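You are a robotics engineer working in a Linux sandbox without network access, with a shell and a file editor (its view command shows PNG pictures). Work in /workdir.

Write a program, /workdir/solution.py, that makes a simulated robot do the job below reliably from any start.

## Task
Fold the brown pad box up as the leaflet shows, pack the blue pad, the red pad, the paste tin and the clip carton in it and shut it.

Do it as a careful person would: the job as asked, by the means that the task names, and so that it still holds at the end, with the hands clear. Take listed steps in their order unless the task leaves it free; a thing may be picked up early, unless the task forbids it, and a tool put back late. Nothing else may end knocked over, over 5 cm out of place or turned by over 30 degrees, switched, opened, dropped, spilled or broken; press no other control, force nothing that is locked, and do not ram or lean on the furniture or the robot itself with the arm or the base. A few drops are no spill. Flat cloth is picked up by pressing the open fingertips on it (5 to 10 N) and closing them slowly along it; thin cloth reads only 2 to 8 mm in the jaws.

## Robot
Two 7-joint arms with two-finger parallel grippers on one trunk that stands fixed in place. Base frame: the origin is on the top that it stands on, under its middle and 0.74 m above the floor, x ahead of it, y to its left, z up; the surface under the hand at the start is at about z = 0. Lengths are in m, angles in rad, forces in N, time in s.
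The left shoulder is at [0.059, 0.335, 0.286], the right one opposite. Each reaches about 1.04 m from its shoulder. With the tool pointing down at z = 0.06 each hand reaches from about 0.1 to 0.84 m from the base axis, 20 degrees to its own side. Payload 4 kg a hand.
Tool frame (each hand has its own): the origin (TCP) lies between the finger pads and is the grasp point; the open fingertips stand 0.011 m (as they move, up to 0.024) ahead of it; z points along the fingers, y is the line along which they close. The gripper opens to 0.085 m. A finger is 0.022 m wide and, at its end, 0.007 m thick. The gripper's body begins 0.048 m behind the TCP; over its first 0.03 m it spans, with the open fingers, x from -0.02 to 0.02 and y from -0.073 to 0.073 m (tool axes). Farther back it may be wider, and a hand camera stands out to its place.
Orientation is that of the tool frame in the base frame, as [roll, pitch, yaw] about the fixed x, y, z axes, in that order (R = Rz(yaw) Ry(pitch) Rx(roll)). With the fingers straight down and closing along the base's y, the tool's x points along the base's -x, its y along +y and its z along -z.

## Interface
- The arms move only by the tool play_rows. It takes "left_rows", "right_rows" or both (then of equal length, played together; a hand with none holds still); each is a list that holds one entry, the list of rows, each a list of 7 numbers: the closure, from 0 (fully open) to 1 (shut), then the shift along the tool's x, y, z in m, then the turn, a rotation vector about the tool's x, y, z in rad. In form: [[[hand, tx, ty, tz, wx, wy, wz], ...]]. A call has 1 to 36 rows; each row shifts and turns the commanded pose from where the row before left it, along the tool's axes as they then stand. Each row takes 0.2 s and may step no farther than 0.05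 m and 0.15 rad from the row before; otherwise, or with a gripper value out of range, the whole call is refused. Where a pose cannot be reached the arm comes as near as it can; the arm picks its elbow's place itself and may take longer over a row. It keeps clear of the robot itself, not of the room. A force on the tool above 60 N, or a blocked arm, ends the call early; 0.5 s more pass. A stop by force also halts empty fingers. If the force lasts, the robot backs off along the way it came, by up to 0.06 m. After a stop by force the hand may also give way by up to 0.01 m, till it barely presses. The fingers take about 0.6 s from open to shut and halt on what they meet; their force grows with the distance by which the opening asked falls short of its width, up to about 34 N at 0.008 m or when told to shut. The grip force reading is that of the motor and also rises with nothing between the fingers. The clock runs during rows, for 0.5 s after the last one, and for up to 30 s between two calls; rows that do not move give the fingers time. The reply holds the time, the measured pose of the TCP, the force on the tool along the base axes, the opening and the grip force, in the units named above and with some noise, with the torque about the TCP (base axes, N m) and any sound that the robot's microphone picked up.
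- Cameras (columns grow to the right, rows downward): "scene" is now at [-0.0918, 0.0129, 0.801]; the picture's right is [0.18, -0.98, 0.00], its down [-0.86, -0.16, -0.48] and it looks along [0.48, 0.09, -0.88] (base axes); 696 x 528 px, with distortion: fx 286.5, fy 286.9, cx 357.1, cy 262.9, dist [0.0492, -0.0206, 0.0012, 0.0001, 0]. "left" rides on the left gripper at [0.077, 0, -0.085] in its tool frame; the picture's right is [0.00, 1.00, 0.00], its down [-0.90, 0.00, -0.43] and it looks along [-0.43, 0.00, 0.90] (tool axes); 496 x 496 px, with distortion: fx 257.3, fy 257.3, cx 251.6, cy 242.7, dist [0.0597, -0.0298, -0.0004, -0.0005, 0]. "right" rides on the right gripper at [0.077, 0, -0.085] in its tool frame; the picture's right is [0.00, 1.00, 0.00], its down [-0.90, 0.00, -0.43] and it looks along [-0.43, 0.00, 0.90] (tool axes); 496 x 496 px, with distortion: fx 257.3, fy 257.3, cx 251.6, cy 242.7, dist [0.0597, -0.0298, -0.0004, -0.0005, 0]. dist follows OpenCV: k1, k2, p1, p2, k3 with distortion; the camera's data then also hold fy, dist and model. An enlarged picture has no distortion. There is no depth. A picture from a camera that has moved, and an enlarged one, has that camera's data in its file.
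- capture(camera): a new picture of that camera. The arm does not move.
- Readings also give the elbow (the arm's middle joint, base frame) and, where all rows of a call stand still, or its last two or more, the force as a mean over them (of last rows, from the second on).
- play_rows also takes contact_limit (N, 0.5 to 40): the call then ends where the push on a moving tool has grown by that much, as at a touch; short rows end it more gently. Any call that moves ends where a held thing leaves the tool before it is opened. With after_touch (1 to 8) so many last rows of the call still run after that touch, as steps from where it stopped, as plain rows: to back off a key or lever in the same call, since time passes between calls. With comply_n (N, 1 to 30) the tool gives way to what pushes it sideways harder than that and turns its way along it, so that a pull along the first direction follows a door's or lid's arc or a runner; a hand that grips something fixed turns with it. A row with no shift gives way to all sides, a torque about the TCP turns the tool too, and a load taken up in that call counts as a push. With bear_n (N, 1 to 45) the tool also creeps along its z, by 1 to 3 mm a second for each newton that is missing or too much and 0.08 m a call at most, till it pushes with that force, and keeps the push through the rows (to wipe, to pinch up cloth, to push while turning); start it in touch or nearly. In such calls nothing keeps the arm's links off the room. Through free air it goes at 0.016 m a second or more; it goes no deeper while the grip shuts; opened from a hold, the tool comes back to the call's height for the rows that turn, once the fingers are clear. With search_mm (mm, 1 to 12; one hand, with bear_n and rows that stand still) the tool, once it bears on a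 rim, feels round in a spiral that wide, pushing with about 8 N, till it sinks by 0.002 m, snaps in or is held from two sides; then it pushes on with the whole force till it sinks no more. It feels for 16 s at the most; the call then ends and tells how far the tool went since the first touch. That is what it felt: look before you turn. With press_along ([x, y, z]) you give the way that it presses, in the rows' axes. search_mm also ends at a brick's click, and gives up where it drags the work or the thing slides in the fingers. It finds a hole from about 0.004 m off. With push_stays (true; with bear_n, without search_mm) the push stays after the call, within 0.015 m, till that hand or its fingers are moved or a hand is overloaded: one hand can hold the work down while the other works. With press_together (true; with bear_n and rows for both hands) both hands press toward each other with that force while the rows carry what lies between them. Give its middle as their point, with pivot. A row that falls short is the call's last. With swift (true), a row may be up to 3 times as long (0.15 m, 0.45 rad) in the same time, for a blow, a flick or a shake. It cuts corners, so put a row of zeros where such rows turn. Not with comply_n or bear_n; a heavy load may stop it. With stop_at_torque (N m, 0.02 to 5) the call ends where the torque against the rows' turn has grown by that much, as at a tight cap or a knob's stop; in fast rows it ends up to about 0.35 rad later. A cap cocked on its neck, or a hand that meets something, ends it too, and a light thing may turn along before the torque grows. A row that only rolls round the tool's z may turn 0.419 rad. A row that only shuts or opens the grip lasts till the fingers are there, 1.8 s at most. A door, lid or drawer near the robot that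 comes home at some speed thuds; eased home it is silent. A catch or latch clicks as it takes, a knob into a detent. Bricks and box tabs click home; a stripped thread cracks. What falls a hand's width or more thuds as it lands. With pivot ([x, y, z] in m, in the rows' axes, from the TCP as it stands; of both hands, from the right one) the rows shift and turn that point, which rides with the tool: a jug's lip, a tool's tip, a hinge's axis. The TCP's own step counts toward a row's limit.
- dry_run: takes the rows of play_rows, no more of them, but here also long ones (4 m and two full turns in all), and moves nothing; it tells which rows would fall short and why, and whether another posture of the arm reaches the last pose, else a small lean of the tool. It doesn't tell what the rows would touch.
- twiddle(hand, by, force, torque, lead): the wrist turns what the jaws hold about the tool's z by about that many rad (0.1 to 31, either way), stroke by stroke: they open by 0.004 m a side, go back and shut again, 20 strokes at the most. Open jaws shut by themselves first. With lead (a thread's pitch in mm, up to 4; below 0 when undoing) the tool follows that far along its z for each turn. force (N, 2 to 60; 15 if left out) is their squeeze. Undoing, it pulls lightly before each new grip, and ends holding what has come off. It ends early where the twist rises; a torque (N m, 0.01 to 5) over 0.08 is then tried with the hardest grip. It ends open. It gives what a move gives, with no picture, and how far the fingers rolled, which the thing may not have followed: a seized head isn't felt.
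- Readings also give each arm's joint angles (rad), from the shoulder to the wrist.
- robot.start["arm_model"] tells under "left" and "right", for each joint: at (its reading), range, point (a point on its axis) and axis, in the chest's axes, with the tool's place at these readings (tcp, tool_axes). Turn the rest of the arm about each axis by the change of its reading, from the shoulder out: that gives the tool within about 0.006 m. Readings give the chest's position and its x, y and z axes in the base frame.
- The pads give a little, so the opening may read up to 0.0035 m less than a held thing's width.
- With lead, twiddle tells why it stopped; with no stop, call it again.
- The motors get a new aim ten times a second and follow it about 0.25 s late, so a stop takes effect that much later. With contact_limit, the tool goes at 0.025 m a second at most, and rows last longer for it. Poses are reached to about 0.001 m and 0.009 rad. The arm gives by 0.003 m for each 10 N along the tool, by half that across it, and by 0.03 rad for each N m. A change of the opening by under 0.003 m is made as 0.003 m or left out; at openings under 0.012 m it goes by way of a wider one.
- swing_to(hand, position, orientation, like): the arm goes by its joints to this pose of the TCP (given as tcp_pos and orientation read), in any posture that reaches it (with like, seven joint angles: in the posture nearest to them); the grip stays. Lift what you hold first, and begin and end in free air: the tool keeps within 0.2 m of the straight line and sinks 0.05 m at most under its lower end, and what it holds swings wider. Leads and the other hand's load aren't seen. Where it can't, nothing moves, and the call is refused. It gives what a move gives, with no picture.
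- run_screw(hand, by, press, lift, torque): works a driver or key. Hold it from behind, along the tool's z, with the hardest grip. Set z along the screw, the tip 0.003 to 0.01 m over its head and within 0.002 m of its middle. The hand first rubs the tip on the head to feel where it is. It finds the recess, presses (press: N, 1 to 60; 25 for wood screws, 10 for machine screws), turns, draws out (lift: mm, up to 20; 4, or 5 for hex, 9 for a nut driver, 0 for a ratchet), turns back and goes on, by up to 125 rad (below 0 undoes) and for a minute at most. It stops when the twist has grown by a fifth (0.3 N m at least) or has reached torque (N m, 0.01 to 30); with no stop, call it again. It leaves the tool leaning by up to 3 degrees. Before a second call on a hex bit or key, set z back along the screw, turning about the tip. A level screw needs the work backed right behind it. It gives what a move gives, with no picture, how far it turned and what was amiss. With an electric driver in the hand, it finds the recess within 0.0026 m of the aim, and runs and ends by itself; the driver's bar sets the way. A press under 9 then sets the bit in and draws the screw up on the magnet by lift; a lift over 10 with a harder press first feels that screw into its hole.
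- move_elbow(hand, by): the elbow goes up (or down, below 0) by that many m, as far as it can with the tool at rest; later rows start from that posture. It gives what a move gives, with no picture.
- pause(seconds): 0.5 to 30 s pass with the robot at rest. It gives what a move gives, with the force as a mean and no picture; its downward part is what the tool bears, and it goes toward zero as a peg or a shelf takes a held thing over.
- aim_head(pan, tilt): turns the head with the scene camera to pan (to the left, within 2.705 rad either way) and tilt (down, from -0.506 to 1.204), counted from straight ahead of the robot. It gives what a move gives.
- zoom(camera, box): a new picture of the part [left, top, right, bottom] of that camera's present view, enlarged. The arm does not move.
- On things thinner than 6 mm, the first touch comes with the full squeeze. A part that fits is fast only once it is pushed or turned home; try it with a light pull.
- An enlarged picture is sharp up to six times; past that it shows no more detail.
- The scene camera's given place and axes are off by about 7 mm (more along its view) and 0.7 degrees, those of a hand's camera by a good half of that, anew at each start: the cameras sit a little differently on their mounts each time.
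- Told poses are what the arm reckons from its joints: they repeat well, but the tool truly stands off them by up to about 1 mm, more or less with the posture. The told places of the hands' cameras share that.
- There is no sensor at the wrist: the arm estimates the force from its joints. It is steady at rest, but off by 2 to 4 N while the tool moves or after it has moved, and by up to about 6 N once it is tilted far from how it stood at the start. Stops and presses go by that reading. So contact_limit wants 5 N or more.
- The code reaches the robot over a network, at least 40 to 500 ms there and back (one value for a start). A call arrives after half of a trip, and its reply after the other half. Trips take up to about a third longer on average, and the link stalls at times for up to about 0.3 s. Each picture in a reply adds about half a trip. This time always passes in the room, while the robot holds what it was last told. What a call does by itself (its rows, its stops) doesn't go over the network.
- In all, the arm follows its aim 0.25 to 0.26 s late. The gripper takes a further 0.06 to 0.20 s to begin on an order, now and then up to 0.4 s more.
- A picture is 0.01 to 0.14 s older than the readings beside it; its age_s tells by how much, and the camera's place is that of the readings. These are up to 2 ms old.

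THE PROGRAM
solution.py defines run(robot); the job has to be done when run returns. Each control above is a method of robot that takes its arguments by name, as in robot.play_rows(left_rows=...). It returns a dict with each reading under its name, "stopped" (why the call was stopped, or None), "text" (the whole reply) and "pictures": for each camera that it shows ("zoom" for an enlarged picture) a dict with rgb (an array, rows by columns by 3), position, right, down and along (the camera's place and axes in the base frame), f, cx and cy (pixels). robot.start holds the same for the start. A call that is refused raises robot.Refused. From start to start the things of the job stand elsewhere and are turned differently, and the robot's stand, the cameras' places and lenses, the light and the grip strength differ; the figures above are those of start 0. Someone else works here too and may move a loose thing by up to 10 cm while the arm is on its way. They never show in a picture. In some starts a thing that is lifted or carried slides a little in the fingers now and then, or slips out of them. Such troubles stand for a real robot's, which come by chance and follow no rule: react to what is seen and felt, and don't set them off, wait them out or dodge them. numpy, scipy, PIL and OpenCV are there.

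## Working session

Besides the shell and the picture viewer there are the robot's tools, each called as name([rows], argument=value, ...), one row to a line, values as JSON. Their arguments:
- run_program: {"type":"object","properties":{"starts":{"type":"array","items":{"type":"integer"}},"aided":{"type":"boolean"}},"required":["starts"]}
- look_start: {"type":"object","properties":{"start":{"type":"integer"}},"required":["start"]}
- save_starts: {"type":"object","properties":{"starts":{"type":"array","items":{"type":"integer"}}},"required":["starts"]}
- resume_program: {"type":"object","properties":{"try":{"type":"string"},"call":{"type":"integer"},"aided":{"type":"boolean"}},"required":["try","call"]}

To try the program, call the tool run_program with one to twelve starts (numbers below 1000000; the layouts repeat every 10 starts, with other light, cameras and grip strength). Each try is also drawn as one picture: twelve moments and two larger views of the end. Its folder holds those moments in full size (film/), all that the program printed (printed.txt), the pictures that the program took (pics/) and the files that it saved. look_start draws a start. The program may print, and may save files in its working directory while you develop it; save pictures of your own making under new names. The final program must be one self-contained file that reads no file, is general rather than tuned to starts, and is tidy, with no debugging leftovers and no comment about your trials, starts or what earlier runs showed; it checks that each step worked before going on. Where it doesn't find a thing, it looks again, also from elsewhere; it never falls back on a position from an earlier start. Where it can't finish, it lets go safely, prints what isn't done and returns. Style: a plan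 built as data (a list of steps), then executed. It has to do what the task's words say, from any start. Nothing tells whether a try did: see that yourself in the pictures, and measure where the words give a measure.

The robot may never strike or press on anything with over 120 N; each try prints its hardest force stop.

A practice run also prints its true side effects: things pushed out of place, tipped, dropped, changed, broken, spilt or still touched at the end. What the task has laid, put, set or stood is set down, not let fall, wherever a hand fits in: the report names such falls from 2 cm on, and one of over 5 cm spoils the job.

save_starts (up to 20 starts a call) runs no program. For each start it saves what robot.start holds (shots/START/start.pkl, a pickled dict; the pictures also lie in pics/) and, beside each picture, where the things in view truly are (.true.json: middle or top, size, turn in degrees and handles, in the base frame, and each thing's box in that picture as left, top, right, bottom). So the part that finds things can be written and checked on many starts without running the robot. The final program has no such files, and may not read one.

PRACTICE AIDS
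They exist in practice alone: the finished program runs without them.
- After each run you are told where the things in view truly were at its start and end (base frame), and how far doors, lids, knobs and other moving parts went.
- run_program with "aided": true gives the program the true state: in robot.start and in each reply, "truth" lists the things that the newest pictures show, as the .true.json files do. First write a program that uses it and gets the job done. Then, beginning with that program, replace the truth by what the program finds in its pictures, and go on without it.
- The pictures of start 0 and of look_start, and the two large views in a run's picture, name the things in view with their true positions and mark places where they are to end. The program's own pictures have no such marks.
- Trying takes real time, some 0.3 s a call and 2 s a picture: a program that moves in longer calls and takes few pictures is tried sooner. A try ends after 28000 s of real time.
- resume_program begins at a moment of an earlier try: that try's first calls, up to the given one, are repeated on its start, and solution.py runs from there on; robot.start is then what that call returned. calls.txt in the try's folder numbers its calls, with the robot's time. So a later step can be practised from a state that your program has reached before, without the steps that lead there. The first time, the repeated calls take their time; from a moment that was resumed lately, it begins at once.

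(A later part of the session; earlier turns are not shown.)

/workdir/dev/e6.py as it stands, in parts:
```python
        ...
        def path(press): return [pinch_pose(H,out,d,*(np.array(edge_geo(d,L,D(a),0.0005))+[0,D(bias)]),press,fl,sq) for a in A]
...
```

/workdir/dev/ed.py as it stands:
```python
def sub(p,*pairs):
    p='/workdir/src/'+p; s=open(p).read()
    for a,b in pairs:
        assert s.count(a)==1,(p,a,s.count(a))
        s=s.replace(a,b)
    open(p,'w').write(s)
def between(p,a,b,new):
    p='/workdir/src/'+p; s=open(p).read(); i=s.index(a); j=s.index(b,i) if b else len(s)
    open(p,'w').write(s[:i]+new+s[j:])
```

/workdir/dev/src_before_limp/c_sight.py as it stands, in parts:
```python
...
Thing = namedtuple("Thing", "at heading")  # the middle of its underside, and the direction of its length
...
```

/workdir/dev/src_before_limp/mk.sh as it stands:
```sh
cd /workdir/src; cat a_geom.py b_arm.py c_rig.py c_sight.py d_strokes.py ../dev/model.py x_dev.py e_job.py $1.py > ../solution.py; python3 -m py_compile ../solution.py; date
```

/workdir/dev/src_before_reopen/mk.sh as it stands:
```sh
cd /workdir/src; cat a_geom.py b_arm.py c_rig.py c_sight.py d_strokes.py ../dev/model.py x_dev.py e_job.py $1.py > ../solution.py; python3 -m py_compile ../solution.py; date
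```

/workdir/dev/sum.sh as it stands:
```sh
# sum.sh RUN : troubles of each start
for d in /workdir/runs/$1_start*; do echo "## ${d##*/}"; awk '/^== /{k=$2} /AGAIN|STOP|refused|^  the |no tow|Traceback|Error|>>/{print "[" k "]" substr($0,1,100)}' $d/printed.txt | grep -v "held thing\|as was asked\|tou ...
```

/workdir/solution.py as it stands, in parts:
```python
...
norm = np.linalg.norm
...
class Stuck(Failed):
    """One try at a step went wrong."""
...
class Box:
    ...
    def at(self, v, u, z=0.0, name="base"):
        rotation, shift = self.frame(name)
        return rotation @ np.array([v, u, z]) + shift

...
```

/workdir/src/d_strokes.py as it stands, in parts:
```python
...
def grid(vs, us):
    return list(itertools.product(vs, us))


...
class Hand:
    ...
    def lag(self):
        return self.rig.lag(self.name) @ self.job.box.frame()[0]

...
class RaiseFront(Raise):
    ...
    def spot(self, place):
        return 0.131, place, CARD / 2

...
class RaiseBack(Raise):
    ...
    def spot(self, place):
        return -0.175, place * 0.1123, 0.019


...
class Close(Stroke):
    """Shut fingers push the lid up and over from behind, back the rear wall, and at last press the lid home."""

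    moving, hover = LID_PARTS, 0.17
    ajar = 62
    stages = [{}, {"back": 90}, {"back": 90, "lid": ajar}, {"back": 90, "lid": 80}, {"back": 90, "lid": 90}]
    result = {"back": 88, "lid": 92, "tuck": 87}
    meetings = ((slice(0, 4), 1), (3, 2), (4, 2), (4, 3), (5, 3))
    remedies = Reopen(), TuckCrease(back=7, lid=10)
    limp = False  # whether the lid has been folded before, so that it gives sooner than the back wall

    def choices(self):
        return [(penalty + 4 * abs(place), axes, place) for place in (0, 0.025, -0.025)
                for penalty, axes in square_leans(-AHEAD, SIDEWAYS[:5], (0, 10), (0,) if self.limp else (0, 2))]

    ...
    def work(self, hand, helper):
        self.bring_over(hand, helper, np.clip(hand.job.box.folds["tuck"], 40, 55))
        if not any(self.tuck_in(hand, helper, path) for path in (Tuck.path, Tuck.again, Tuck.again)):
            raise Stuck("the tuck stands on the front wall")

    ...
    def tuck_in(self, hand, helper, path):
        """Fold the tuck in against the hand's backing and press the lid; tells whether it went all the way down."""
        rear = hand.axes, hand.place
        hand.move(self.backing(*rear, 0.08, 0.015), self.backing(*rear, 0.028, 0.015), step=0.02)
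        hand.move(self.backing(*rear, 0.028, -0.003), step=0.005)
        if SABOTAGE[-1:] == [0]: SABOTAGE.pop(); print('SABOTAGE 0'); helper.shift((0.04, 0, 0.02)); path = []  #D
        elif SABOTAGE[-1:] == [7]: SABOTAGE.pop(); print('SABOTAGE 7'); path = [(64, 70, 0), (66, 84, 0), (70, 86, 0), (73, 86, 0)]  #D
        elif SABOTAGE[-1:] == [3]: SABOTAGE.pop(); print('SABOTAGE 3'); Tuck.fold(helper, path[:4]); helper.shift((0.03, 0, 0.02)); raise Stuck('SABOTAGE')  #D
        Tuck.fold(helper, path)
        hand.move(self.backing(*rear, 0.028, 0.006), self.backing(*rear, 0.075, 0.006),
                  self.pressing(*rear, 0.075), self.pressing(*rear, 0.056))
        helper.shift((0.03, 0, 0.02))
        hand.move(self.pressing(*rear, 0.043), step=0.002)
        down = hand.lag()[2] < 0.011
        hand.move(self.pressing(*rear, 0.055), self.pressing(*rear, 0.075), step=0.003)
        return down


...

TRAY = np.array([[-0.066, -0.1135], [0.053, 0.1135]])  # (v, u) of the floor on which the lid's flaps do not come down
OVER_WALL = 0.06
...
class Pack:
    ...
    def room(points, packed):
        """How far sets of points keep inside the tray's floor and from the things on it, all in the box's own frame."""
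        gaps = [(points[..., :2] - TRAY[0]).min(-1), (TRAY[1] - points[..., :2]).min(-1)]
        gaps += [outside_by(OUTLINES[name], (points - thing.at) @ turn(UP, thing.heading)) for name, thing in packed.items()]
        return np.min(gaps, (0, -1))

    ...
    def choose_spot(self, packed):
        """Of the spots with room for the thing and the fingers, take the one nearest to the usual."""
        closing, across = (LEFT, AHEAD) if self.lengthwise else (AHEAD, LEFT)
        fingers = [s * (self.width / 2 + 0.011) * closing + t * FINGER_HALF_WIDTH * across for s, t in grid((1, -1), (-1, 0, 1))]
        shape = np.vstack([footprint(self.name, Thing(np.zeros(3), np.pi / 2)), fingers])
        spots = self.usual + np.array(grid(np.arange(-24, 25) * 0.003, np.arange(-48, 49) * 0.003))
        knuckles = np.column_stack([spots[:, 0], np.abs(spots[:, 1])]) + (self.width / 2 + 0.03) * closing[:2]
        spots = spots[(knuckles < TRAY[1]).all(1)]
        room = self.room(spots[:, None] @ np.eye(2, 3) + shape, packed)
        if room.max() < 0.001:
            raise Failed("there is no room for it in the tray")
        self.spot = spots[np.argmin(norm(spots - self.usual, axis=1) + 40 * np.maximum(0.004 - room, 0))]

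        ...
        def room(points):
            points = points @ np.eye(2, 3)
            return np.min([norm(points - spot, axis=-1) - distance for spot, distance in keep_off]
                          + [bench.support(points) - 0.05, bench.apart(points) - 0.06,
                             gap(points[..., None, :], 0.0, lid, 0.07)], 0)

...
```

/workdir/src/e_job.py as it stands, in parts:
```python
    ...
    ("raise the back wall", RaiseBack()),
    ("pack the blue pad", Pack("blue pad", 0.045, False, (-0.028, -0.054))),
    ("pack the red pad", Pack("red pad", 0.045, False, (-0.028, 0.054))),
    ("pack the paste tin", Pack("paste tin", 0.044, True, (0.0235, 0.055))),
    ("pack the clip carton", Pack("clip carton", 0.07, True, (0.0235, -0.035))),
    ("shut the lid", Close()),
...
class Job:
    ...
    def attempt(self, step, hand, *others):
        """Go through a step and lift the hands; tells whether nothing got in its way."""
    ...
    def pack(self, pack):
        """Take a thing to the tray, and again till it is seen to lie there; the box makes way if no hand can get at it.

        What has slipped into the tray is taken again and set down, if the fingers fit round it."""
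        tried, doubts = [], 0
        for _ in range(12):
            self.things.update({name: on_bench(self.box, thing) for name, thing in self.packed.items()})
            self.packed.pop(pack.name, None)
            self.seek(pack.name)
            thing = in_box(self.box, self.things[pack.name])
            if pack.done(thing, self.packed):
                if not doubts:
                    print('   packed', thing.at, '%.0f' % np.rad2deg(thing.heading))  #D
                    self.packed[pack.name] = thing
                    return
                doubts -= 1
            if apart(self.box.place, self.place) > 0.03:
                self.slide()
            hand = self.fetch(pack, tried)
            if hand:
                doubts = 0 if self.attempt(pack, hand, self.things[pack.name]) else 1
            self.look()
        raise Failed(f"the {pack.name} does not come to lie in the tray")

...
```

```bash
cd /workdir; sh dev/sum.sh 090; sed -n '/^== 13/,$p' runs/090_start178/printed.txt | grep -v "THING\|refused\|room" | cut -c1-170 | grep -v "^---" | head -150
```

```text
## 090_start170
6 [1] refused swing_to 
## 090_start171
## 090_start173
1 [] no tow 13 [ 0.275 0.025 -0.785] [-0.175 -0.225 0. ]
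1 [] no tow 6 [-0.275 -0.325 -2.356] [-0.325 -0.2 -2.88 ]
2 [0] refused swing_to 
6 [5] refused swing_to 
2 [12] AGAIN
## 090_start175
1 [] no tow 17 [ 0.275 -0.025 -1.047] [-0.225 -0.25 -1.309]
1 [] no tow 11 [ 0.275 0.025 -0.785] [-0.15 -0.25 -0.524]
1 [] no tow 17 [ 0.275 -0.025 -1.047] [-0.15 -0.2 -0.262]
4 [] >> left hand out of reach, approached as far as the arm can: row (row: the arm would meet th
## 090_start177
1 [] no tow 7 [-0.175 -0.25 -0.785] [ 0.275 0.025 -0.785]
1 [] no tow 7 [-0.175 -0.225 0. ] [ 0.275 0.025 -0.785]
1 [] no tow 7 [-0.2 -0.275 -1.571] [ 0.275 0.025 -0.785]
1 [] no tow 7 [-0.15 -0.225 -0.785] [ 0.3 0. -0.785]
1 [] no tow 7 [-0.225 -0.25 -1.833] [ 0.3 0. -0.785]
1 [] no tow 12 [-0.3 -0.225 -2.356] [ 0.275 0.025 -0.785]
1 [] no tow 7 [-0.225 -0.3 -2.094] [ 0.275 0.025 -0.785]
3 [] >> left hand out of reach, approached as far as the arm can: row (row: the arm would meet th
## 090_start178
1 [] no tow 7 [-0.2 -0.275 -1.833] [ 0.3 0.025 -0.785]
1 [] no tow 7 [-0.25 -0.25 2.094] [0.2 0.125 2.356]
1 [] no tow 7 [-0.2 -0.275 -1.833] [0.2 0.125 2.356]
1 [] no tow 7 [-0.25 -0.25 -2.618] [0.2 0.125 2.356]
1 [] no tow 10 [-0.225 -0.275 -2.356] [0.2 0.125 2.356]
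1 [] no tow 10 [-0.225 -0.2 1.833] [0.2 0.125 2.356]
1 [] no tow 12 [-0.25 -0.15 2.094] [0.2 0.125 2.356]
1 [] no tow 8 [-0.275 -0.225 -2.88 ] [0.2 0.125 2.356]
1 [] no tow 10 [-0.225 -0.25 -2.094] [0.2 0.125 2.356]
1 [] no tow 7 [-0.15 -0.175 0.785] [0.2 0.125 2.356]
1 [] no tow 7 [-0.175 -0.2 1.047] [0.2 0.125 2.356]
1 [] no tow 7 [ 0.275 0.025 -0.785] [0.2 0.125 2.356]
1 [] no tow 10 [-0.275 -0.275 -2.356] [0.2 0.125 2.356]
1 [] no tow 10 [-0.2 -0.225 1.833] [0.2 0.125 2.356]
== 13 pack the blue pad #903
   left 0.8 [-0.028 -0.054]
   STOP stopped in row 12 (left hand): the force on the tool changed by as much as was asked; the commanded pose now lies on the row's line, as far along as the tool got
   floor 0.0123   touch   B26 T54 | lag [0 0 0] F [ 1 -2  1] w62 | -0.284 -0.176 -238 #924 1489s
  grip    B26 T54 | lag [0 0 0] F [-1  0 -2] w45 | -0.284 -0.176 -238 #928 1493s
   in hand [-0.538  0.491  0.   ]
  down 0.0032 B26 T54 | lag [-1  0  4] F [ 0 -1  2] w45 | -0.284 -0.176 -238 #934 1509s
   packed [-0.03  -0.057  0.002] -270
== 14 pack the red pad #943
   right 3.1 [-0.028  0.054]
   STOP stopped in row 13 (right hand): the force on the tool changed by as much as was asked; the commanded pose now lies on the row's line, as far along as the tool got
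   floor 0.0113   touch   B26 T54 | lag [0 0 0] F [1 1 3] w63 | -0.285 -0.176 -238 #963 1546s
  grip    B26 T54 | lag [0 0 0] F [-1  1  2] w45 | -0.285 -0.176 -238 #967 1549s
   SEE 0.67 err [-0.7 -2.   0.1] moved 0.001 #971
   in hand [ 4.11  -0.749  0.   ]
   STOP stopped in row 17 (right hand): the force on the tool changed by as much as was asked; the commanded pose now lies on the row's line, as far along as the tool got
  down 0.0139 B26 T54 | lag [0 0 0] F [1 0 1] w37 | -0.285 -0.176 -238 #973 1565s
   packed [-0.025  0.059  0.002] -91
== 15 pack the paste tin #982
   right 2.9 [0.026 0.055]
   STOP stopped in row 13 (right hand): the force on the tool changed by as much as was asked; the commanded pose now lies on the row's line, as far along as the tool got
   floor 0.0113   touch   B26 T54 | lag [0 0 0] F [0 2 3] w62 | -0.285 -0.176 -238 #995 1591s
  grip    B26 T54 | lag [ 0  0 -1] F [-1  1  1] w44 | -0.285 -0.176 -238 #999 1595s
   in hand [ 2.08  -2.244  0.   ]
  down 0.0017 B26 T54 | lag [-1  1  3] F [-2 -1  7] w44 | -0.285 -0.176 -238 #1005 1611s
   right 2.4 [0.026 0.055]
   STOP stopped in row 16 (right hand): the force on the tool changed by as much as was asked; the commanded pose now lies on the row's line, as far along as the tool got
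   floor 0.0023   touch   B26 T54 | lag [0 0 0] F [-1  1  4] w62 | -0.285 -0.176 -238 #1021 1627s
  grip    B26 T54 | lag [ 0 -1 -1] F [1 1 2] w44 | -0.285 -0.176 -238 #1025 1631s
   in hand [ 2.889 -0.687  0.   ]
   STOP stopped in row 20 (right hand): the force on the tool changed by as much as was asked; the commanded pose now lies on the row's line, as far along as the tool got
  down 0.0092 B26 T54 | lag [0 0 0] F [-2  0  4] w44 | -0.285 -0.175 -239 #1030 1642s
   packed [0.031 0.055 0.002] 4
== 16 pack the clip carton #1039
   left 2.1 [ 0.024 -0.035]
   STOP stopped in row 13 (left hand): the force on the tool changed by as much as was asked; the commanded pose now lies on the row's line, as far along as the tool got
   floor 0.0128   touch   B26 T54 | lag [0 0 0] F [ 0  0 -1] w85 | -0.285 -0.175 -239 #1057 1681s
  grip    B26 T54 | lag [ 0 -1  0] F [-2  1  0] w70 | -0.285 -0.175 -239 #1061 1685s
   STOP stopped in row 5 (left hand): the held thing left the tool; the commanded pose is now the measured one
  the clip carton slipped out of the fingers
   left 2.3 [ 0.024 -0.035]
   STOP stopped in row 12 (left hand): the force on the tool changed by as much as was asked; the commanded pose now lies on the row's line, as far along as the tool got
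   floor 0.0130   touch   B26 T54 | lag [0 0 0] F [-1  0  0] w85 | -0.285 -0.175 -239 #1080 1713s
  grip    B26 T54 | lag [0 0 0] F [ 1  0 -1] w70 | -0.285 -0.175 -239 #1084 1717s
   STOP stopped in row 21 (left hand): the held thing left the tool; the commanded pose is now the measured one
  the clip carton slipped out of the fingers
   STOP stopped in row 8 (left hand): the force on the tool changed by as much as was asked; the commanded pose now lies on the row's line, as far along as the tool got
   left 1.1 [ 0.024 -0.035]
   STOP stopped in row 17 (left hand): the force on the tool changed by as much as was asked; the commanded pose now lies on the row's line, as far along as the tool got
   floor 0.0003   touch   B26 T54 | lag [0 0 0] F [1 1 0] w85 | -0.285 -0.175 -239 #1103 1740s
  grip    B26 T54 | lag [1 0 0] F [-1 -1 -2] w70 | -0.285 -0.175 -239 #1107 1743s
   in hand [-1.245  2.052  0.   ]
   STOP stopped in row 21 (left hand): the force on the tool changed by as much as was asked; the commanded pose now lies on the row's line, as far along as the tool got
  down 0.0085 B26 T54 | lag [0 0 0] F [1 0 0] w70 | -0.285 -0.175 -239 #1112 1756s
   packed [ 0.024 -0.035  0.002] -89
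== 17 shut the lid #1121
   packed [-0.03  -0.057  0.002] -89
   packed [-0.026  0.059  0.002] -91
   packed [0.031 0.052 0.002] 15
   packed [ 0.024 -0.035  0.002] -89
slide [-0.285 -0.177  2.121] -> [-0.275 -0.225  3.403] [('right', (0.03, 0.119, 0.03))]
  perf1974 B26 T54 | lag [0 0 0] F [0 2 3] w31 | -0.285 -0.175 -239 #1153 1812s
  perf1976 B26 T54 | lag [0 0 0] F [2 1 2] w3 | -0.273 -0.223 -166 #1155 1817s
  costs ['3.1', '3.1', '3.2']
   left z[ 0.17  0.   -0.98] x[-1.   0.  -0.2] 0 c0.9 right z[-0.5  -0.22 -0.84] x[-0.  -1.   0.3] 0 c2.2
   swing off like by 0.37 [-1.84   0.028  0.759  2.239 -0.18   0.784 -1.26 ] [-2.186  0.031  0.393  2.234 -0.163  0.776 -1.287]
  sett1798 B26 T54 | lag [1 0 0] F [ 6 -1  3] w0 | -0.273 -0.223 -166 #1175 1858s
  brin1810 B26 T54 | lag [ 0  0 -1] F [-1  2 -1] w0 | -0.272 -0.222 -166 #1178 1861s
  brin1815 B91 L29 T54 | lag [-1  0  0] F [-2  2  0] w0 | -0.272 -0.222 -166 #1179 1866s
  stan1870 B91 L28 T54 | lag [-1  0 -1] F [0 1 2] w0 | -0.272 -0.222 -166 #1180 1867s
  brin1818 B91 L61 T53 | lag [1 0 1] F [-1  3  2] w0 | -0.272 -0.222 -166 #1181 1870s
  take1877 B90 L63 T62 | lag [0 0 0] F [ 3 -1  6] w0 | -0.272 -0.222 -166 #1185 1875s
  brin1823 B90 L63 T62 | lag [0 1 0] F [ 0  1 -3] w0 | -0.272 -0.222 -166 #1186 1876s
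  tuck1828 B90 L63 T62 | lag [0 0 0] F [ 0  3 -2] w0 | -0.272 -0.222 -166 #1187 1878s
  tuck1829 B91 L62 T64 | lag [-3  1  0] F [-6 -1 -3] w0 | -0.272 -0.223 -166 #1188 1880s
  fold1885 B91 L61 T74 | lag [0 1 1] F [5 1 6] w0 | -0.272 -0.223 -166 #1189 1880s
  fold1885 B91 L62 T85 | lag [1 1 1] F [7 2 7] w0 | -0.272 -0.223 -166 #1190 1882s
  fold1885 B89 L64 T97 | lag [3 0 1] F [8 1 7] w0 | -0.273 -0.223 -166 #1191 1882s
  fold1885 B88 L70 T97 | lag [3 0 2] F [7 1 6] w0 | -0.273 -0.223 -166 #1192 1884s
  fold1885 B86 L75 T97 | lag [3 1 2] F [ 8 -1  5] w0 | -0.273 -0.223 -166 #1193 1885s
  fold1885 B86 L79 T97 | lag [4 1 2] F [ 9 -1  6] w0 | -0.273 -0.223 -166 #1194 1886s
  tuck1834 B86 L82 T92 | lag [0 0 2] F [-3  0  2] w0 | -0.269 -0.222 -166 #1196 1888s
  tuck1837 B86 L86 T91 | lag [ 1  0 10] F [-3 -1 12] w0 | -0.269 -0.222 -166 #1198 1891s
  tuck1839 B86 L86 T91 | lag [0 0 0] F [-1  1 -4] w0 | -0.269 -0.222 -166 #1199 1894s
   SEE 0.73 err [ 0.  -0.1 -0.1] moved 0.004 | [88, 85, 66, 52, 90] 259 | [87, 87, 109, 106, 90] 249 | [87, 87, 64, 51, 89] 272 | [86, 87, 48, 51, 89] 247 #1204
   SEE 0.75 err [-1.8 -0.4 -0.4] moved 0.003 | [89, 88, 59, 107, 89] 285 | [89, 87, 60, 109, 89] 283 | [89, 88, 59, 105, 89] 292 | [88, 87, 54, 107, 90] 266 #1214
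  REST    B86 L86 T91 | lag [0 0 0] F [ 0  3 -2] w0 | -0.269 -0.222 -165 #1214 1938s
  END     F89 R81 I98 B86 L86 T91 lS89 rS89 lfe90 rfe90 lbe89 rbe89 lW96 rW95 | lag [0 0 0] F [ 0  3 -2] w0 | -0.269 -0.222 -165 #1217 1938s
```

View /workdir/runs/090_start178/film.png

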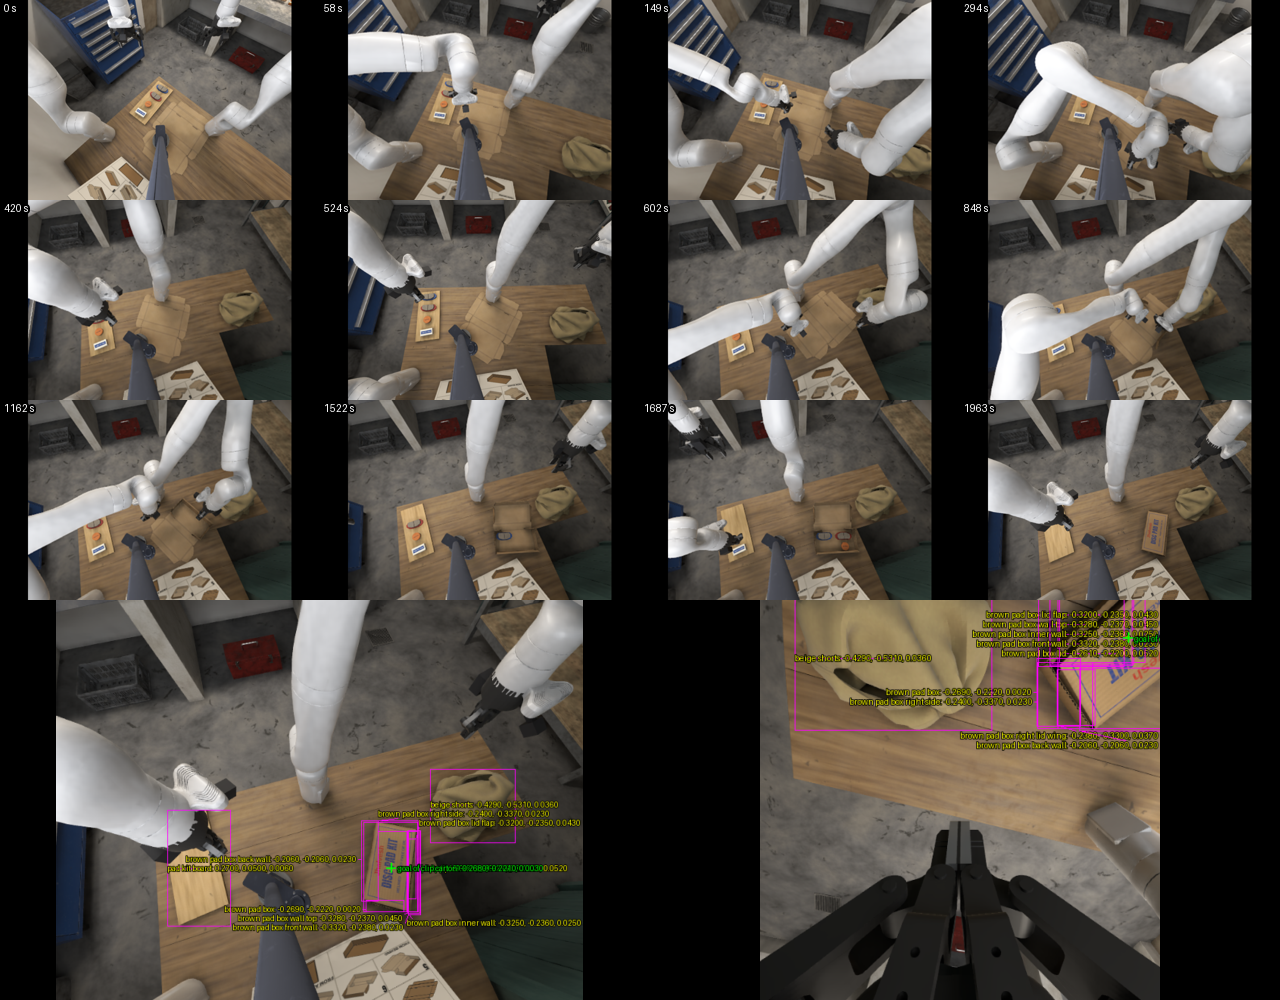

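```bash
cd /workdir; sed -n '/^== 14/,$p' runs/090_start178/printed.txt | grep "THING\|==\|down\|in hand" | cut -c1-150; grep -n "def check_thing" -A22 src/x_dev.py; for d in runs/0[5-9]*_start*; do sed -n '/^== 17/,$p' $d/printed.txt | grep -v "THING\|SEE\|refused" | grep -B2 "REST    B8[5-9] L9" | head -1 | cut -c1-80 | sed "s|^|${d##*/} |"; done | awk '{print}' | sed 's/.*\(L[0-9]*\) .*lag \[\(.*\)\] F.*/\1 \2/' | awk '{print $NF}' | sort -n | uniq -c; grep -h "packed" runs/0[4-9]*_start*/printed.txt | sed 's/\[/ /' | awk '{printf "%.3f\n", $2}' | sort -n | uniq -c | tr '\n' ';'
```

```text
== 14 pack the red pad #943
   THING red  r0.15 ['0.00', '0.00', '0.00'] [-16.  -2.  -5.] 1 #946
   THING red  r0.20 ['0.85', '0.84', '0.76'] [-0. -2. -5.] 1 #951
   THING red  r0.03 ['0.86', '0.85', '0.85'] [-3. -3.  0.] -0 #952
   THING red  r0.02 ['0.76', '0.76', '0.76'] [-1. -1.  0.] -0 #961
   THING red  r0.02 ['0.68', '0.66', '0.16'] [-3. -1. -1.] 4 #965
   THING red  r0.03 ['0.56', '0.56', '0.12'] [ 4.  5. 14.] -3 #971
   in hand [ 4.11  -0.749  0.   ]
  down 0.0139 B26 T54 | lag [0 0 0] F [1 0 1] w37 | -0.285 -0.176 -238 #973 1565s
   THING red  r0.15 ['0.78', '0.61', '0.60'] [2. 3. 4.] 0 #981
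   THING red  r0.03 ['0.77', '0.77', '0.60'] [ 0.  2. -1.] 1 #982
== 15 pack the paste tin #982
   THING past r0.15 ['0.89', '0.89', '0.87'] [-2. -2. -5.] -31 #985
   THING past r0.03 ['0.91', '0.91', '0.90'] [-4. -3.  0.] -34 #986
   THING past r0.02 ['0.94', '0.93', '0.20'] [ 1. -1.  0.] -55 #993
   THING past r0.02 ['0.90', '0.89', '0.00'] [ 3. -3. -1.] 62 #997
   THING past r0.03 ['0.74', '0.74', '0.00'] [ 5. -5. -1.] -25 #1003
   in hand [ 2.08  -2.244  0.   ]
  down 0.0017 B26 T54 | lag [-1  1  3] F [-2 -1  7] w44 | -0.285 -0.176 -238 #1005 1611s
   THING past r0.15 ['0.88', '0.88', '0.31'] [ 2. -3.  4.] -47 #1013
   THING past r0.03 ['0.82', '0.82', '0.30'] [-1. -1. -1.] -15 #1014
   THING past r0.02 ['0.82', '0.82', '0.00'] [ 2. -2. -1.] 54 #1019
   THING past r0.02 ['0.85', '0.85', '0.00'] [ 4. -5. -1.] 57 #1023
   THING past r0.03 ['0.89', '0.89', '0.00'] [ 5. -7.  6.] -3 #1028
   in hand [ 2.889 -0.687  0.   ]
  down 0.0092 B26 T54 | lag [0 0 0] F [-2  0  4] w44 | -0.285 -0.175 -239 #1030 1642s
   THING past r0.15 ['0.88', '0.88', '0.26'] [ 1. -3.  4.] 38 #1038
   THING past r0.03 ['0.82', '0.82', '0.25'] [ 2. -2. -1.] -86 #1039
== 16 pack the clip carton #1039
   THING clip r0.15 ['0.96', '0.96', '0.00'] [ 1. -1. -5.] -0 #1042
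   THING clip r0.03 ['0.97', '0.97', '0.97'] [-1. -2.  0.] -0 #1043
   THING clip r0.02 ['0.87', '0.87'] [-0. -1.  0.] -0 #1055
   THING clip r0.02 ['0.77', '0.76'] [ 2. -2.  1.] -0 #1059
   THING clip r0.15 ['0.94', '0.83', '0.62'] [ 0. -1. -5.] -0 #1069
   THING clip r0.03 ['0.95', '0.95', '0.94'] [-2. -3.  0.] -0 #1070
   THING clip r0.02 ['0.86', '0.86'] [-0. -2.  0.] -0 #1078
   THING clip r0.02 ['0.78', '0.78'] [ 2. -2.  1.] 1 #1082
   THING clip r0.15 ['0.86', '0.41', '0.37'] [-0. -5.  7.] 1 #1094
   THING clip r0.03 ['0.87', '0.87', '0.42'] [-1. -3.  2.] -0 #1095
   THING clip r0.02 ['0.84', '0.84'] [ 1. -2.  2.] 0 #1101
   THING clip r0.02 ['0.81', '0.81'] [ 1. -3.  0.] 0 #1105
   THING clip r0.03 ['0.76', '0.62'] [-1. -3.  1.] 0 #1110
   in hand [-1.245  2.052  0.   ]
  down 0.0085 B26 T54 | lag [0 0 0] F [1 0 0] w70 | -0.285 -0.175 -239 #1112 1756s
   THING clip r0.15 ['0.84', '0.82', '0.34'] [-0. -4.  4.] 0 #1120
   THING clip r0.03 ['0.86', '0.86', '0.00'] [-1. -2. -1.] 0 #1121
== 17 shut the lid #1121
   THING blue r0.15 ['0.75', '0.74', '0.74'] [-0. -3.  4.] 1 #1124
   THING blue r0.03 ['0.78', '0.78', '0.76'] [-0. -3. -1.] 0 #1125
   THING red  r0.15 ['0.79', '0.79', '0.58'] [2. 1. 4.] -0 #1128
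   THING red  r0.03 ['0.80', '0.67', '0.59'] [-0. -0. -1.] 1 #1129
   THING past r0.15 ['0.86', '0.85', '0.29'] [ 6. -2.  4.] -75 #1132
   THING past r0.03 ['0.81', '0.79', '0.00'] [ 4. -1. -1.] -74 #1133
   THING clip r0.15 ['0.84', '0.84', '0.60'] [ 0. -3.  4.] 0 #1136
   THING clip r0.03 ['0.86', '0.86', '0.00'] [-1. -2. -1.] 0 #1137
56:def check_thing(job, name, views, found, middle, radius):
57-    note(job, views, 'thing', (name, middle.at, radius, middle.heading))
58-    t = true_things().get(name)
59-    print('   THING', name[:4], 'r%.2f' % radius, ['%.2f' % a for a, _ in found[:3]], *([((found[0][1].at - t.at) * 1e3).round(0), '%.0f' % np.rad2deg(wrap(2 * (found[0][1].heading - t.heading)) / 2)] if t and found else [found[0][1].at] if found else []), '#%d' % job.rig.robot.calls)
60-
61-def true_board():
62-    c = np.array([TRUTH[k]['centre'] for k in ('blue pad', 'red pad', 'paste tin', 'clip carton')]); d = c[0] - c[-1]
63-    l = np.abs((GROUND - c.mean(0)) @ turn(UP, np.arctan2(d[1], d[0])))
64-    return (l[..., 1] < 0.075) & (l[..., 0] < 0.17)
65-import pickle
66-def keep(name, obj):
67-    pickle.dump(obj, open(name + '.pkl', 'wb'))
68-def snap(rig, tag, box=None, cams=('scene', 'left', 'right')):
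69-    pics = {}
70-    for c in cams:
71-        if c == 'scene' and box is not None: r = rig.call('zoom', camera=c, box=box); pics[c] = r['pictures']['zoom']
72-        else: r = rig.call('capture', camera=c); pics[c] = r['pictures'][c]
73-    keep('snap_%03d_%s' % (rig.robot.calls, tag), dict(pics=pics, truth=dict(TRUTH), reading={k: v for k, v in rig.reading.items() if k not in ('pictures', 'truth', 'text')}, model=rig.robot.start['arm_model']))
74-    return pics
75-def proj(pic, P):
76-    P = np.asarray(P, float) - pic['position']; z = P @ pic['along']
77-    return np.stack([pic['f'] * (P @ pic['right']) / z + pic['cx'], pic['f'] * (P @ pic['down']) / z + pic['cy']], -1)
78-
      2 0
      1 N
      7 1
     13 2
     10 3
      9 4
      8 5
      1 -0.045;      1 -0.043;      1 -0.040;      3 -0.036;      2 -0.033;     17 -0.032;     28 -0.031;     45 -0.030;     47 -0.029;     43 -0.028;     28 -0.027;     16 -0.026;      9 -0.025;      1 -0.024;      2 -0.022;      1 0.011;      1 0.012;      1 0.015;      3 0.017;      3 0.018;      7 0.019;      8 0.020;     18 0.021;     15 0.022;     39 0.023;     34 0.024;     28 0.025;     33 0.026;     23 0.027;     13 0.028;      6 0.029;      5 0.030;      2 0.031;
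```

```bash
cd /workdir; grep -n "OUTLINES\|DISC\|LOOKS\|CLOSE_UP" src/*.py | head -30; sed -n '/^def recognise/,/^def /p' src/c_sight.py
```

```text
src/c_sight.py:330:DISC = symmetric(*[0.022 * level(a)[:2] for a in np.linspace(0, np.pi / 2, 6)])
src/c_sight.py:340:OUTLINES = {"blue pad": PLATE, "red pad": PLATE, "paste tin": DISC, "clip carton": CARTON}
src/c_sight.py:341:LOOKS = {  # for each way that a thing may lie: (colour, weighted points), all of which have to fit
src/c_sight.py:343:    "paste tin": [[("orange", patch(DISC, 0.022, 1 / 165, -1 / 165))],
src/c_sight.py:344:                  [("glaring orange", patch(DISC, 0.022, 1 / 150, -1 / 85))]],
src/c_sight.py:349:CLOSE_UP = 0.45  # the likeness to ask for where a thing is partly hidden or its height is in doubt
src/c_sight.py:375:    for view, look in itertools.product(views, LOOKS[name]):
src/d_strokes.py:778:    outline = OUTLINES[name]
src/d_strokes.py:801:        self.round = OUTLINES[name] is DISC
src/d_strokes.py:813:        gaps += [outside_by(OUTLINES[name], (points - thing.at) @ turn(UP, thing.heading)) for name, thing in packed.items()]
src/d_strokes.py:933:        seen = job.sighting(self.name, job.views[-1:], meant, 0.025, CLOSE_UP) or meant
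src/e_job.py:45:        self.things, self.packed, self.misses = {}, {}, dict.fromkeys(LOOKS, 0)
src/e_job.py:94:        thing = self.sighting(name, [view], expected, 0.02, CLOSE_UP)
src/e_job.py:139:            self.things = {name: self.spot(name, views) for name in LOOKS}
def recognise(name, views, expected, radius, bench):
    """(likeness, thing) for the fits on the bench, within a radius of the expected place and at its height, the best first."""
    x, y, z = expected.at
    ticks = np.arange(-radius - 0.05, radius + 0.05, 0.005)
    ground = np.stack(np.meshgrid(x + ticks, y + ticks, [z + 0.015], indexing="ij"), -1)[:, :, 0]
    found = []
    for view, look in itertools.product(views, LOOKS[name]):
        dense = blur(sample(view.colours[look[0][0]], view.project(ground)), 4)
        peaks = (dense == ndimage.maximum_filter(dense, 7)) & (dense > 0.02) & (bench.support(ground) > -0.1)
        rough = [best_fit(look, view, np.array([*seed[:2], z, 0]), 0.0065, 6, np.arange(9) * np.pi / 9, 5)
                 for seed in ground[peaks][np.argsort(np.abs(dense[peaks] - 0.25))[:20]]]
        for score, place in rough + [best_fit(look, view, np.array([x, y, z, expected.heading]), 0.003, 3, [0])]:
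            for step in (0.003, 0.0015, 0.0006) if score > 0.2 else ():
                score, place = best_fit(look, view, place, step, 2, np.arange(-2, 3) * step * 35)
            if norm(place[:2] - [x, y]) < radius and bench.support(place[:3]) > -0.1:
                found.append((score, Thing(place[:3], place[3])))
    return sorted(found, key=lambda pair: -pair[0])


def board_under(things):
```

```bash
cd /workdir; sed -n 325,349p src/c_sight.py; cd dev; PYTHONPATH=. python3 - <<'EOF'
from ed import *
sub('d_strokes.py',
("TRAY = np.array([[-0.066, -0.1135], [0.053, 0.1135]])", "TRAY = np.array([[-0.0675, -0.1135], [0.0475, 0.1135]])"),
("""        spots = self.usual + np.array(grid(np.arange(-24, 25) * 0.003, np.arange(-48, 49) * 0.003))
""", """        spots = self.usual + np.array(grid(np.sinh(np.linspace(-2, 2, 61)) * 0.02, np.arange(-48, 49) * 0.003))
"""),
("        if room.max() < 0.001:\n", "        if room.max() < -0.001:\n"),
("down = hand.lag()[2] < 0.011", "down = hand.lag()[2] < 0.008"),
("""    result = {"back": 88, "lid": 92, "tuck": 87}""", """    result = locks = {"back": 88, "lid": 92, "tuck": 87}"""),
("raise Stuck(\"the tuck stands on the front wall\")", "raise Stuck(\"the lid does not go all the way down\")"),
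)
sub('e_job.py',
("(-0.028, -0.054)", "(-0.03, -0.054)"), ("(-0.028, 0.054)", "(-0.03, 0.054)"),
("(0.0235, 0.055)", "(0.0205, 0.055)"), ("(0.0235, -0.035)", "(0.0205, -0.035)"),
("""        What has slipped into the tray is taken again and set down, if the fingers fit round it.\"\"\"
        tried, doubts = [], 0
""", """        What has slipped into the tray, or leaves little room in front, is taken again if the fingers fit round it.\"\"\"
        tried, slipped, retakes = [], False, 2
"""),
("""                if not doubts:
""", """                if not (retakes and tried and (slipped or thing.at[0] > pack.spot[0] + 0.0055)):
"""),
("                doubts -= 1\n", "                retakes -= 1\n"),
("doubts = 0 if self.attempt(pack, hand, self.things[pack.name]) else 1", "slipped = not self.attempt(pack, hand, self.things[pack.name])"),
)
EOF
cd ..; sh src/mk.sh m1; python3 - <<'EOF'
import sys, time; sys.path.insert(0,'/workdir')
import solution as S, numpy as np, resource
P=[s for _,s in S.PLAN if isinstance(s,S.Pack)]
for dv in (0,0.003,0.005,0.008):
    packed={}
    for p in P:
        t=time.time(); p.choose_spot(packed); packed[p.name]=S.Thing(np.array([p.spot[0]+(dv if 'pad' in p.name else 0),p.spot[1],0.002]),np.pi/2); print(dv,p.name,p.spot.round(4),'%.2fs'%(time.time()-t), end=' | ')
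    print()
print(resource.getrusage(0).ru_maxrss/1e3)
EOF
```

```text
    rows = np.column_stack([points, np.full(len(points), z), np.where(outside < 0, inside, round_about * (outside < 0.005))])
    return rows[rows[:, 3] != 0]


PLATE, LINING = symmetric((0.049, 0.007), (0.036, 0.02), (0.017, 0.0225)), symmetric((0.0365, 0), (0.034, 0.013), (0.015, 0.018))
DISC = symmetric(*[0.022 * level(a)[:2] for a in np.linspace(0, np.pi / 2, 6)])
CARTON, LABEL = symmetric((0.035, 0.018)), symmetric((0.03, 0.008))


def pad_looks(colour):
    """A pad is a coloured plate with a plain lining on it; it may also lie face down."""
    return [[(colour, np.vstack([patch(PLATE, 0.005, 1, -1), patch(LINING, 0.018, -1, 0)]) * [1, 1, 1, 1 / 150]),
             ("plain", patch(LINING, 0.018, 1 / 250, -0.5 / 250))], [(colour, patch(PLATE, 0.018, 1 / 450, -1 / 200))]]


OUTLINES = {"blue pad": PLATE, "red pad": PLATE, "paste tin": DISC, "clip carton": CARTON}
LOOKS = {  # for each way that a thing may lie: (colour, weighted points), all of which have to fit
    "blue pad": pad_looks("blue"), "red pad": pad_looks("red"),
    "paste tin": [[("orange", patch(DISC, 0.022, 1 / 165, -1 / 165))],
                  [("glaring orange", patch(DISC, 0.022, 1 / 150, -1 / 85))]],
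    "clip carton": [[("blue", patch(LABEL, 0.022, 1 / 85, -1 / 85)),
                     ("plain", np.vstack([patch(CARTON, 0.022, 1 / 170, -0.5 / 170), patch(LABEL, 0.022, -1 / 170, 0)]))]],
}

CLOSE_UP = 0.45  # the likeness to ask for where a thing is partly hidden or its height is in doubt
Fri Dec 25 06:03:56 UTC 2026
0 blue pad [-0.03  -0.054] 0.11s | 0 red pad [-0.03   0.054] 0.31s | 0 paste tin [0.021 0.055] 0.10s | 0 clip carton [ 0.021 -0.035] 0.11s | 
0.003 blue pad [-0.03  -0.054] 0.09s | 0.003 red pad [-0.03   0.054] 0.17s | 0.003 paste tin [0.022 0.055] 0.09s | 0.003 clip carton [ 0.021 -0.035] 0.11s | 
0.005 blue pad [-0.03  -0.054] 0.09s | 0.005 red pad [-0.03   0.054] 0.18s | 0.005 paste tin [0.021 0.013] 0.10s | Traceback (most recent call last):
  File "<stdin>", line 7, in <module>
  File "/workdir/solution.py", line 2040, in choose_spot
    raise Failed("there is no room for it in the tray")
solution.Failed: there is no room for it in the tray
```

```bash
cd /workdir/dev; PYTHONPATH=. python3 - <<'EOF'
from ed import *
sub('d_strokes.py',
("np.argmin(norm(spots - self.usual, axis=1) + 40 * np.maximum(0.004 - room, 0))", "np.argmin(norm((spots - self.usual) * [1, 5], axis=1) + 40 * np.maximum(0.004 - room, 0))"),
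)
EOF
cd ..; sh src/mk.sh m1; python3 - <<'EOF'
import sys, time; sys.path.insert(0,'/workdir')
import solution as S, numpy as np, resource
P=[s for _,s in S.PLAN if isinstance(s,S.Pack)]
for dv,du in ((0,0),(0.003,0),(0.005,0),(0.008,0),(0.010,0),(0,0.005),(0,-0.005),(0.005,0.005),(0.005,-0.008)):
    packed={}
    for p in P:
        try: p.choose_spot(packed)
        except Exception as e: print(e); break
        packed[p.name]=S.Thing(np.array([p.spot[0]+(dv if 'pad' in p.name else 0),p.spot[1]+du,0.002]),np.pi/2); print(dv,du,p.name[:4],p.spot.round(4), end=' | ')
    print()
print(resource.getrusage(0).ru_maxrss/1e3)
EOF
```

```text
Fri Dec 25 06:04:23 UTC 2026
0 0 blue [-0.03  -0.054] | 0 0 red  [-0.03   0.054] | 0 0 past [0.021 0.055] | 0 0 clip [ 0.021 -0.035] | 
0.003 0 blue [-0.03  -0.054] | 0.003 0 red  [-0.03   0.054] | 0.003 0 past [0.022 0.055] | 0.003 0 clip [ 0.021 -0.035] | 
0.005 0 blue [-0.03  -0.054] | 0.005 0 red  [-0.03   0.054] | 0.005 0 past [0.022 0.055] | 0.005 0 clip [ 0.021 -0.035] | 
0.008 0 blue [-0.03  -0.054] | 0.008 0 red  [-0.03   0.054] | 0.008 0 past [0.025 0.055] | 0.008 0 clip [ 0.023 -0.035] | 
0.01 0 blue [-0.03  -0.054] | 0.01 0 red  [-0.03   0.054] | 0.01 0 past [0.025 0.055] | 0.01 0 clip [ 0.025 -0.035] | 
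0 0.005 blue [-0.03  -0.054] | 0 0.005 red  [-0.03   0.054] | 0 0.005 past [0.021 0.055] | 0 0.005 clip [ 0.021 -0.035] | 
0 -0.005 blue [-0.03  -0.054] | 0 -0.005 red  [-0.03   0.054] | 0 -0.005 past [0.021 0.055] | 0 -0.005 clip [ 0.021 -0.035] | 
0.005 0.005 blue [-0.03  -0.054] | 0.005 0.005 red  [-0.03   0.054] | 0.005 0.005 past [0.022 0.055] | 0.005 0.005 clip [ 0.021 -0.035] | 
0.005 -0.008 blue [-0.03  -0.054] | 0.005 -0.008 red  [-0.03   0.054] | 0.005 -0.008 past [0.022 0.055] | 0.005 -0.008 clip [ 0.021 -0.035] | 
244.864
```

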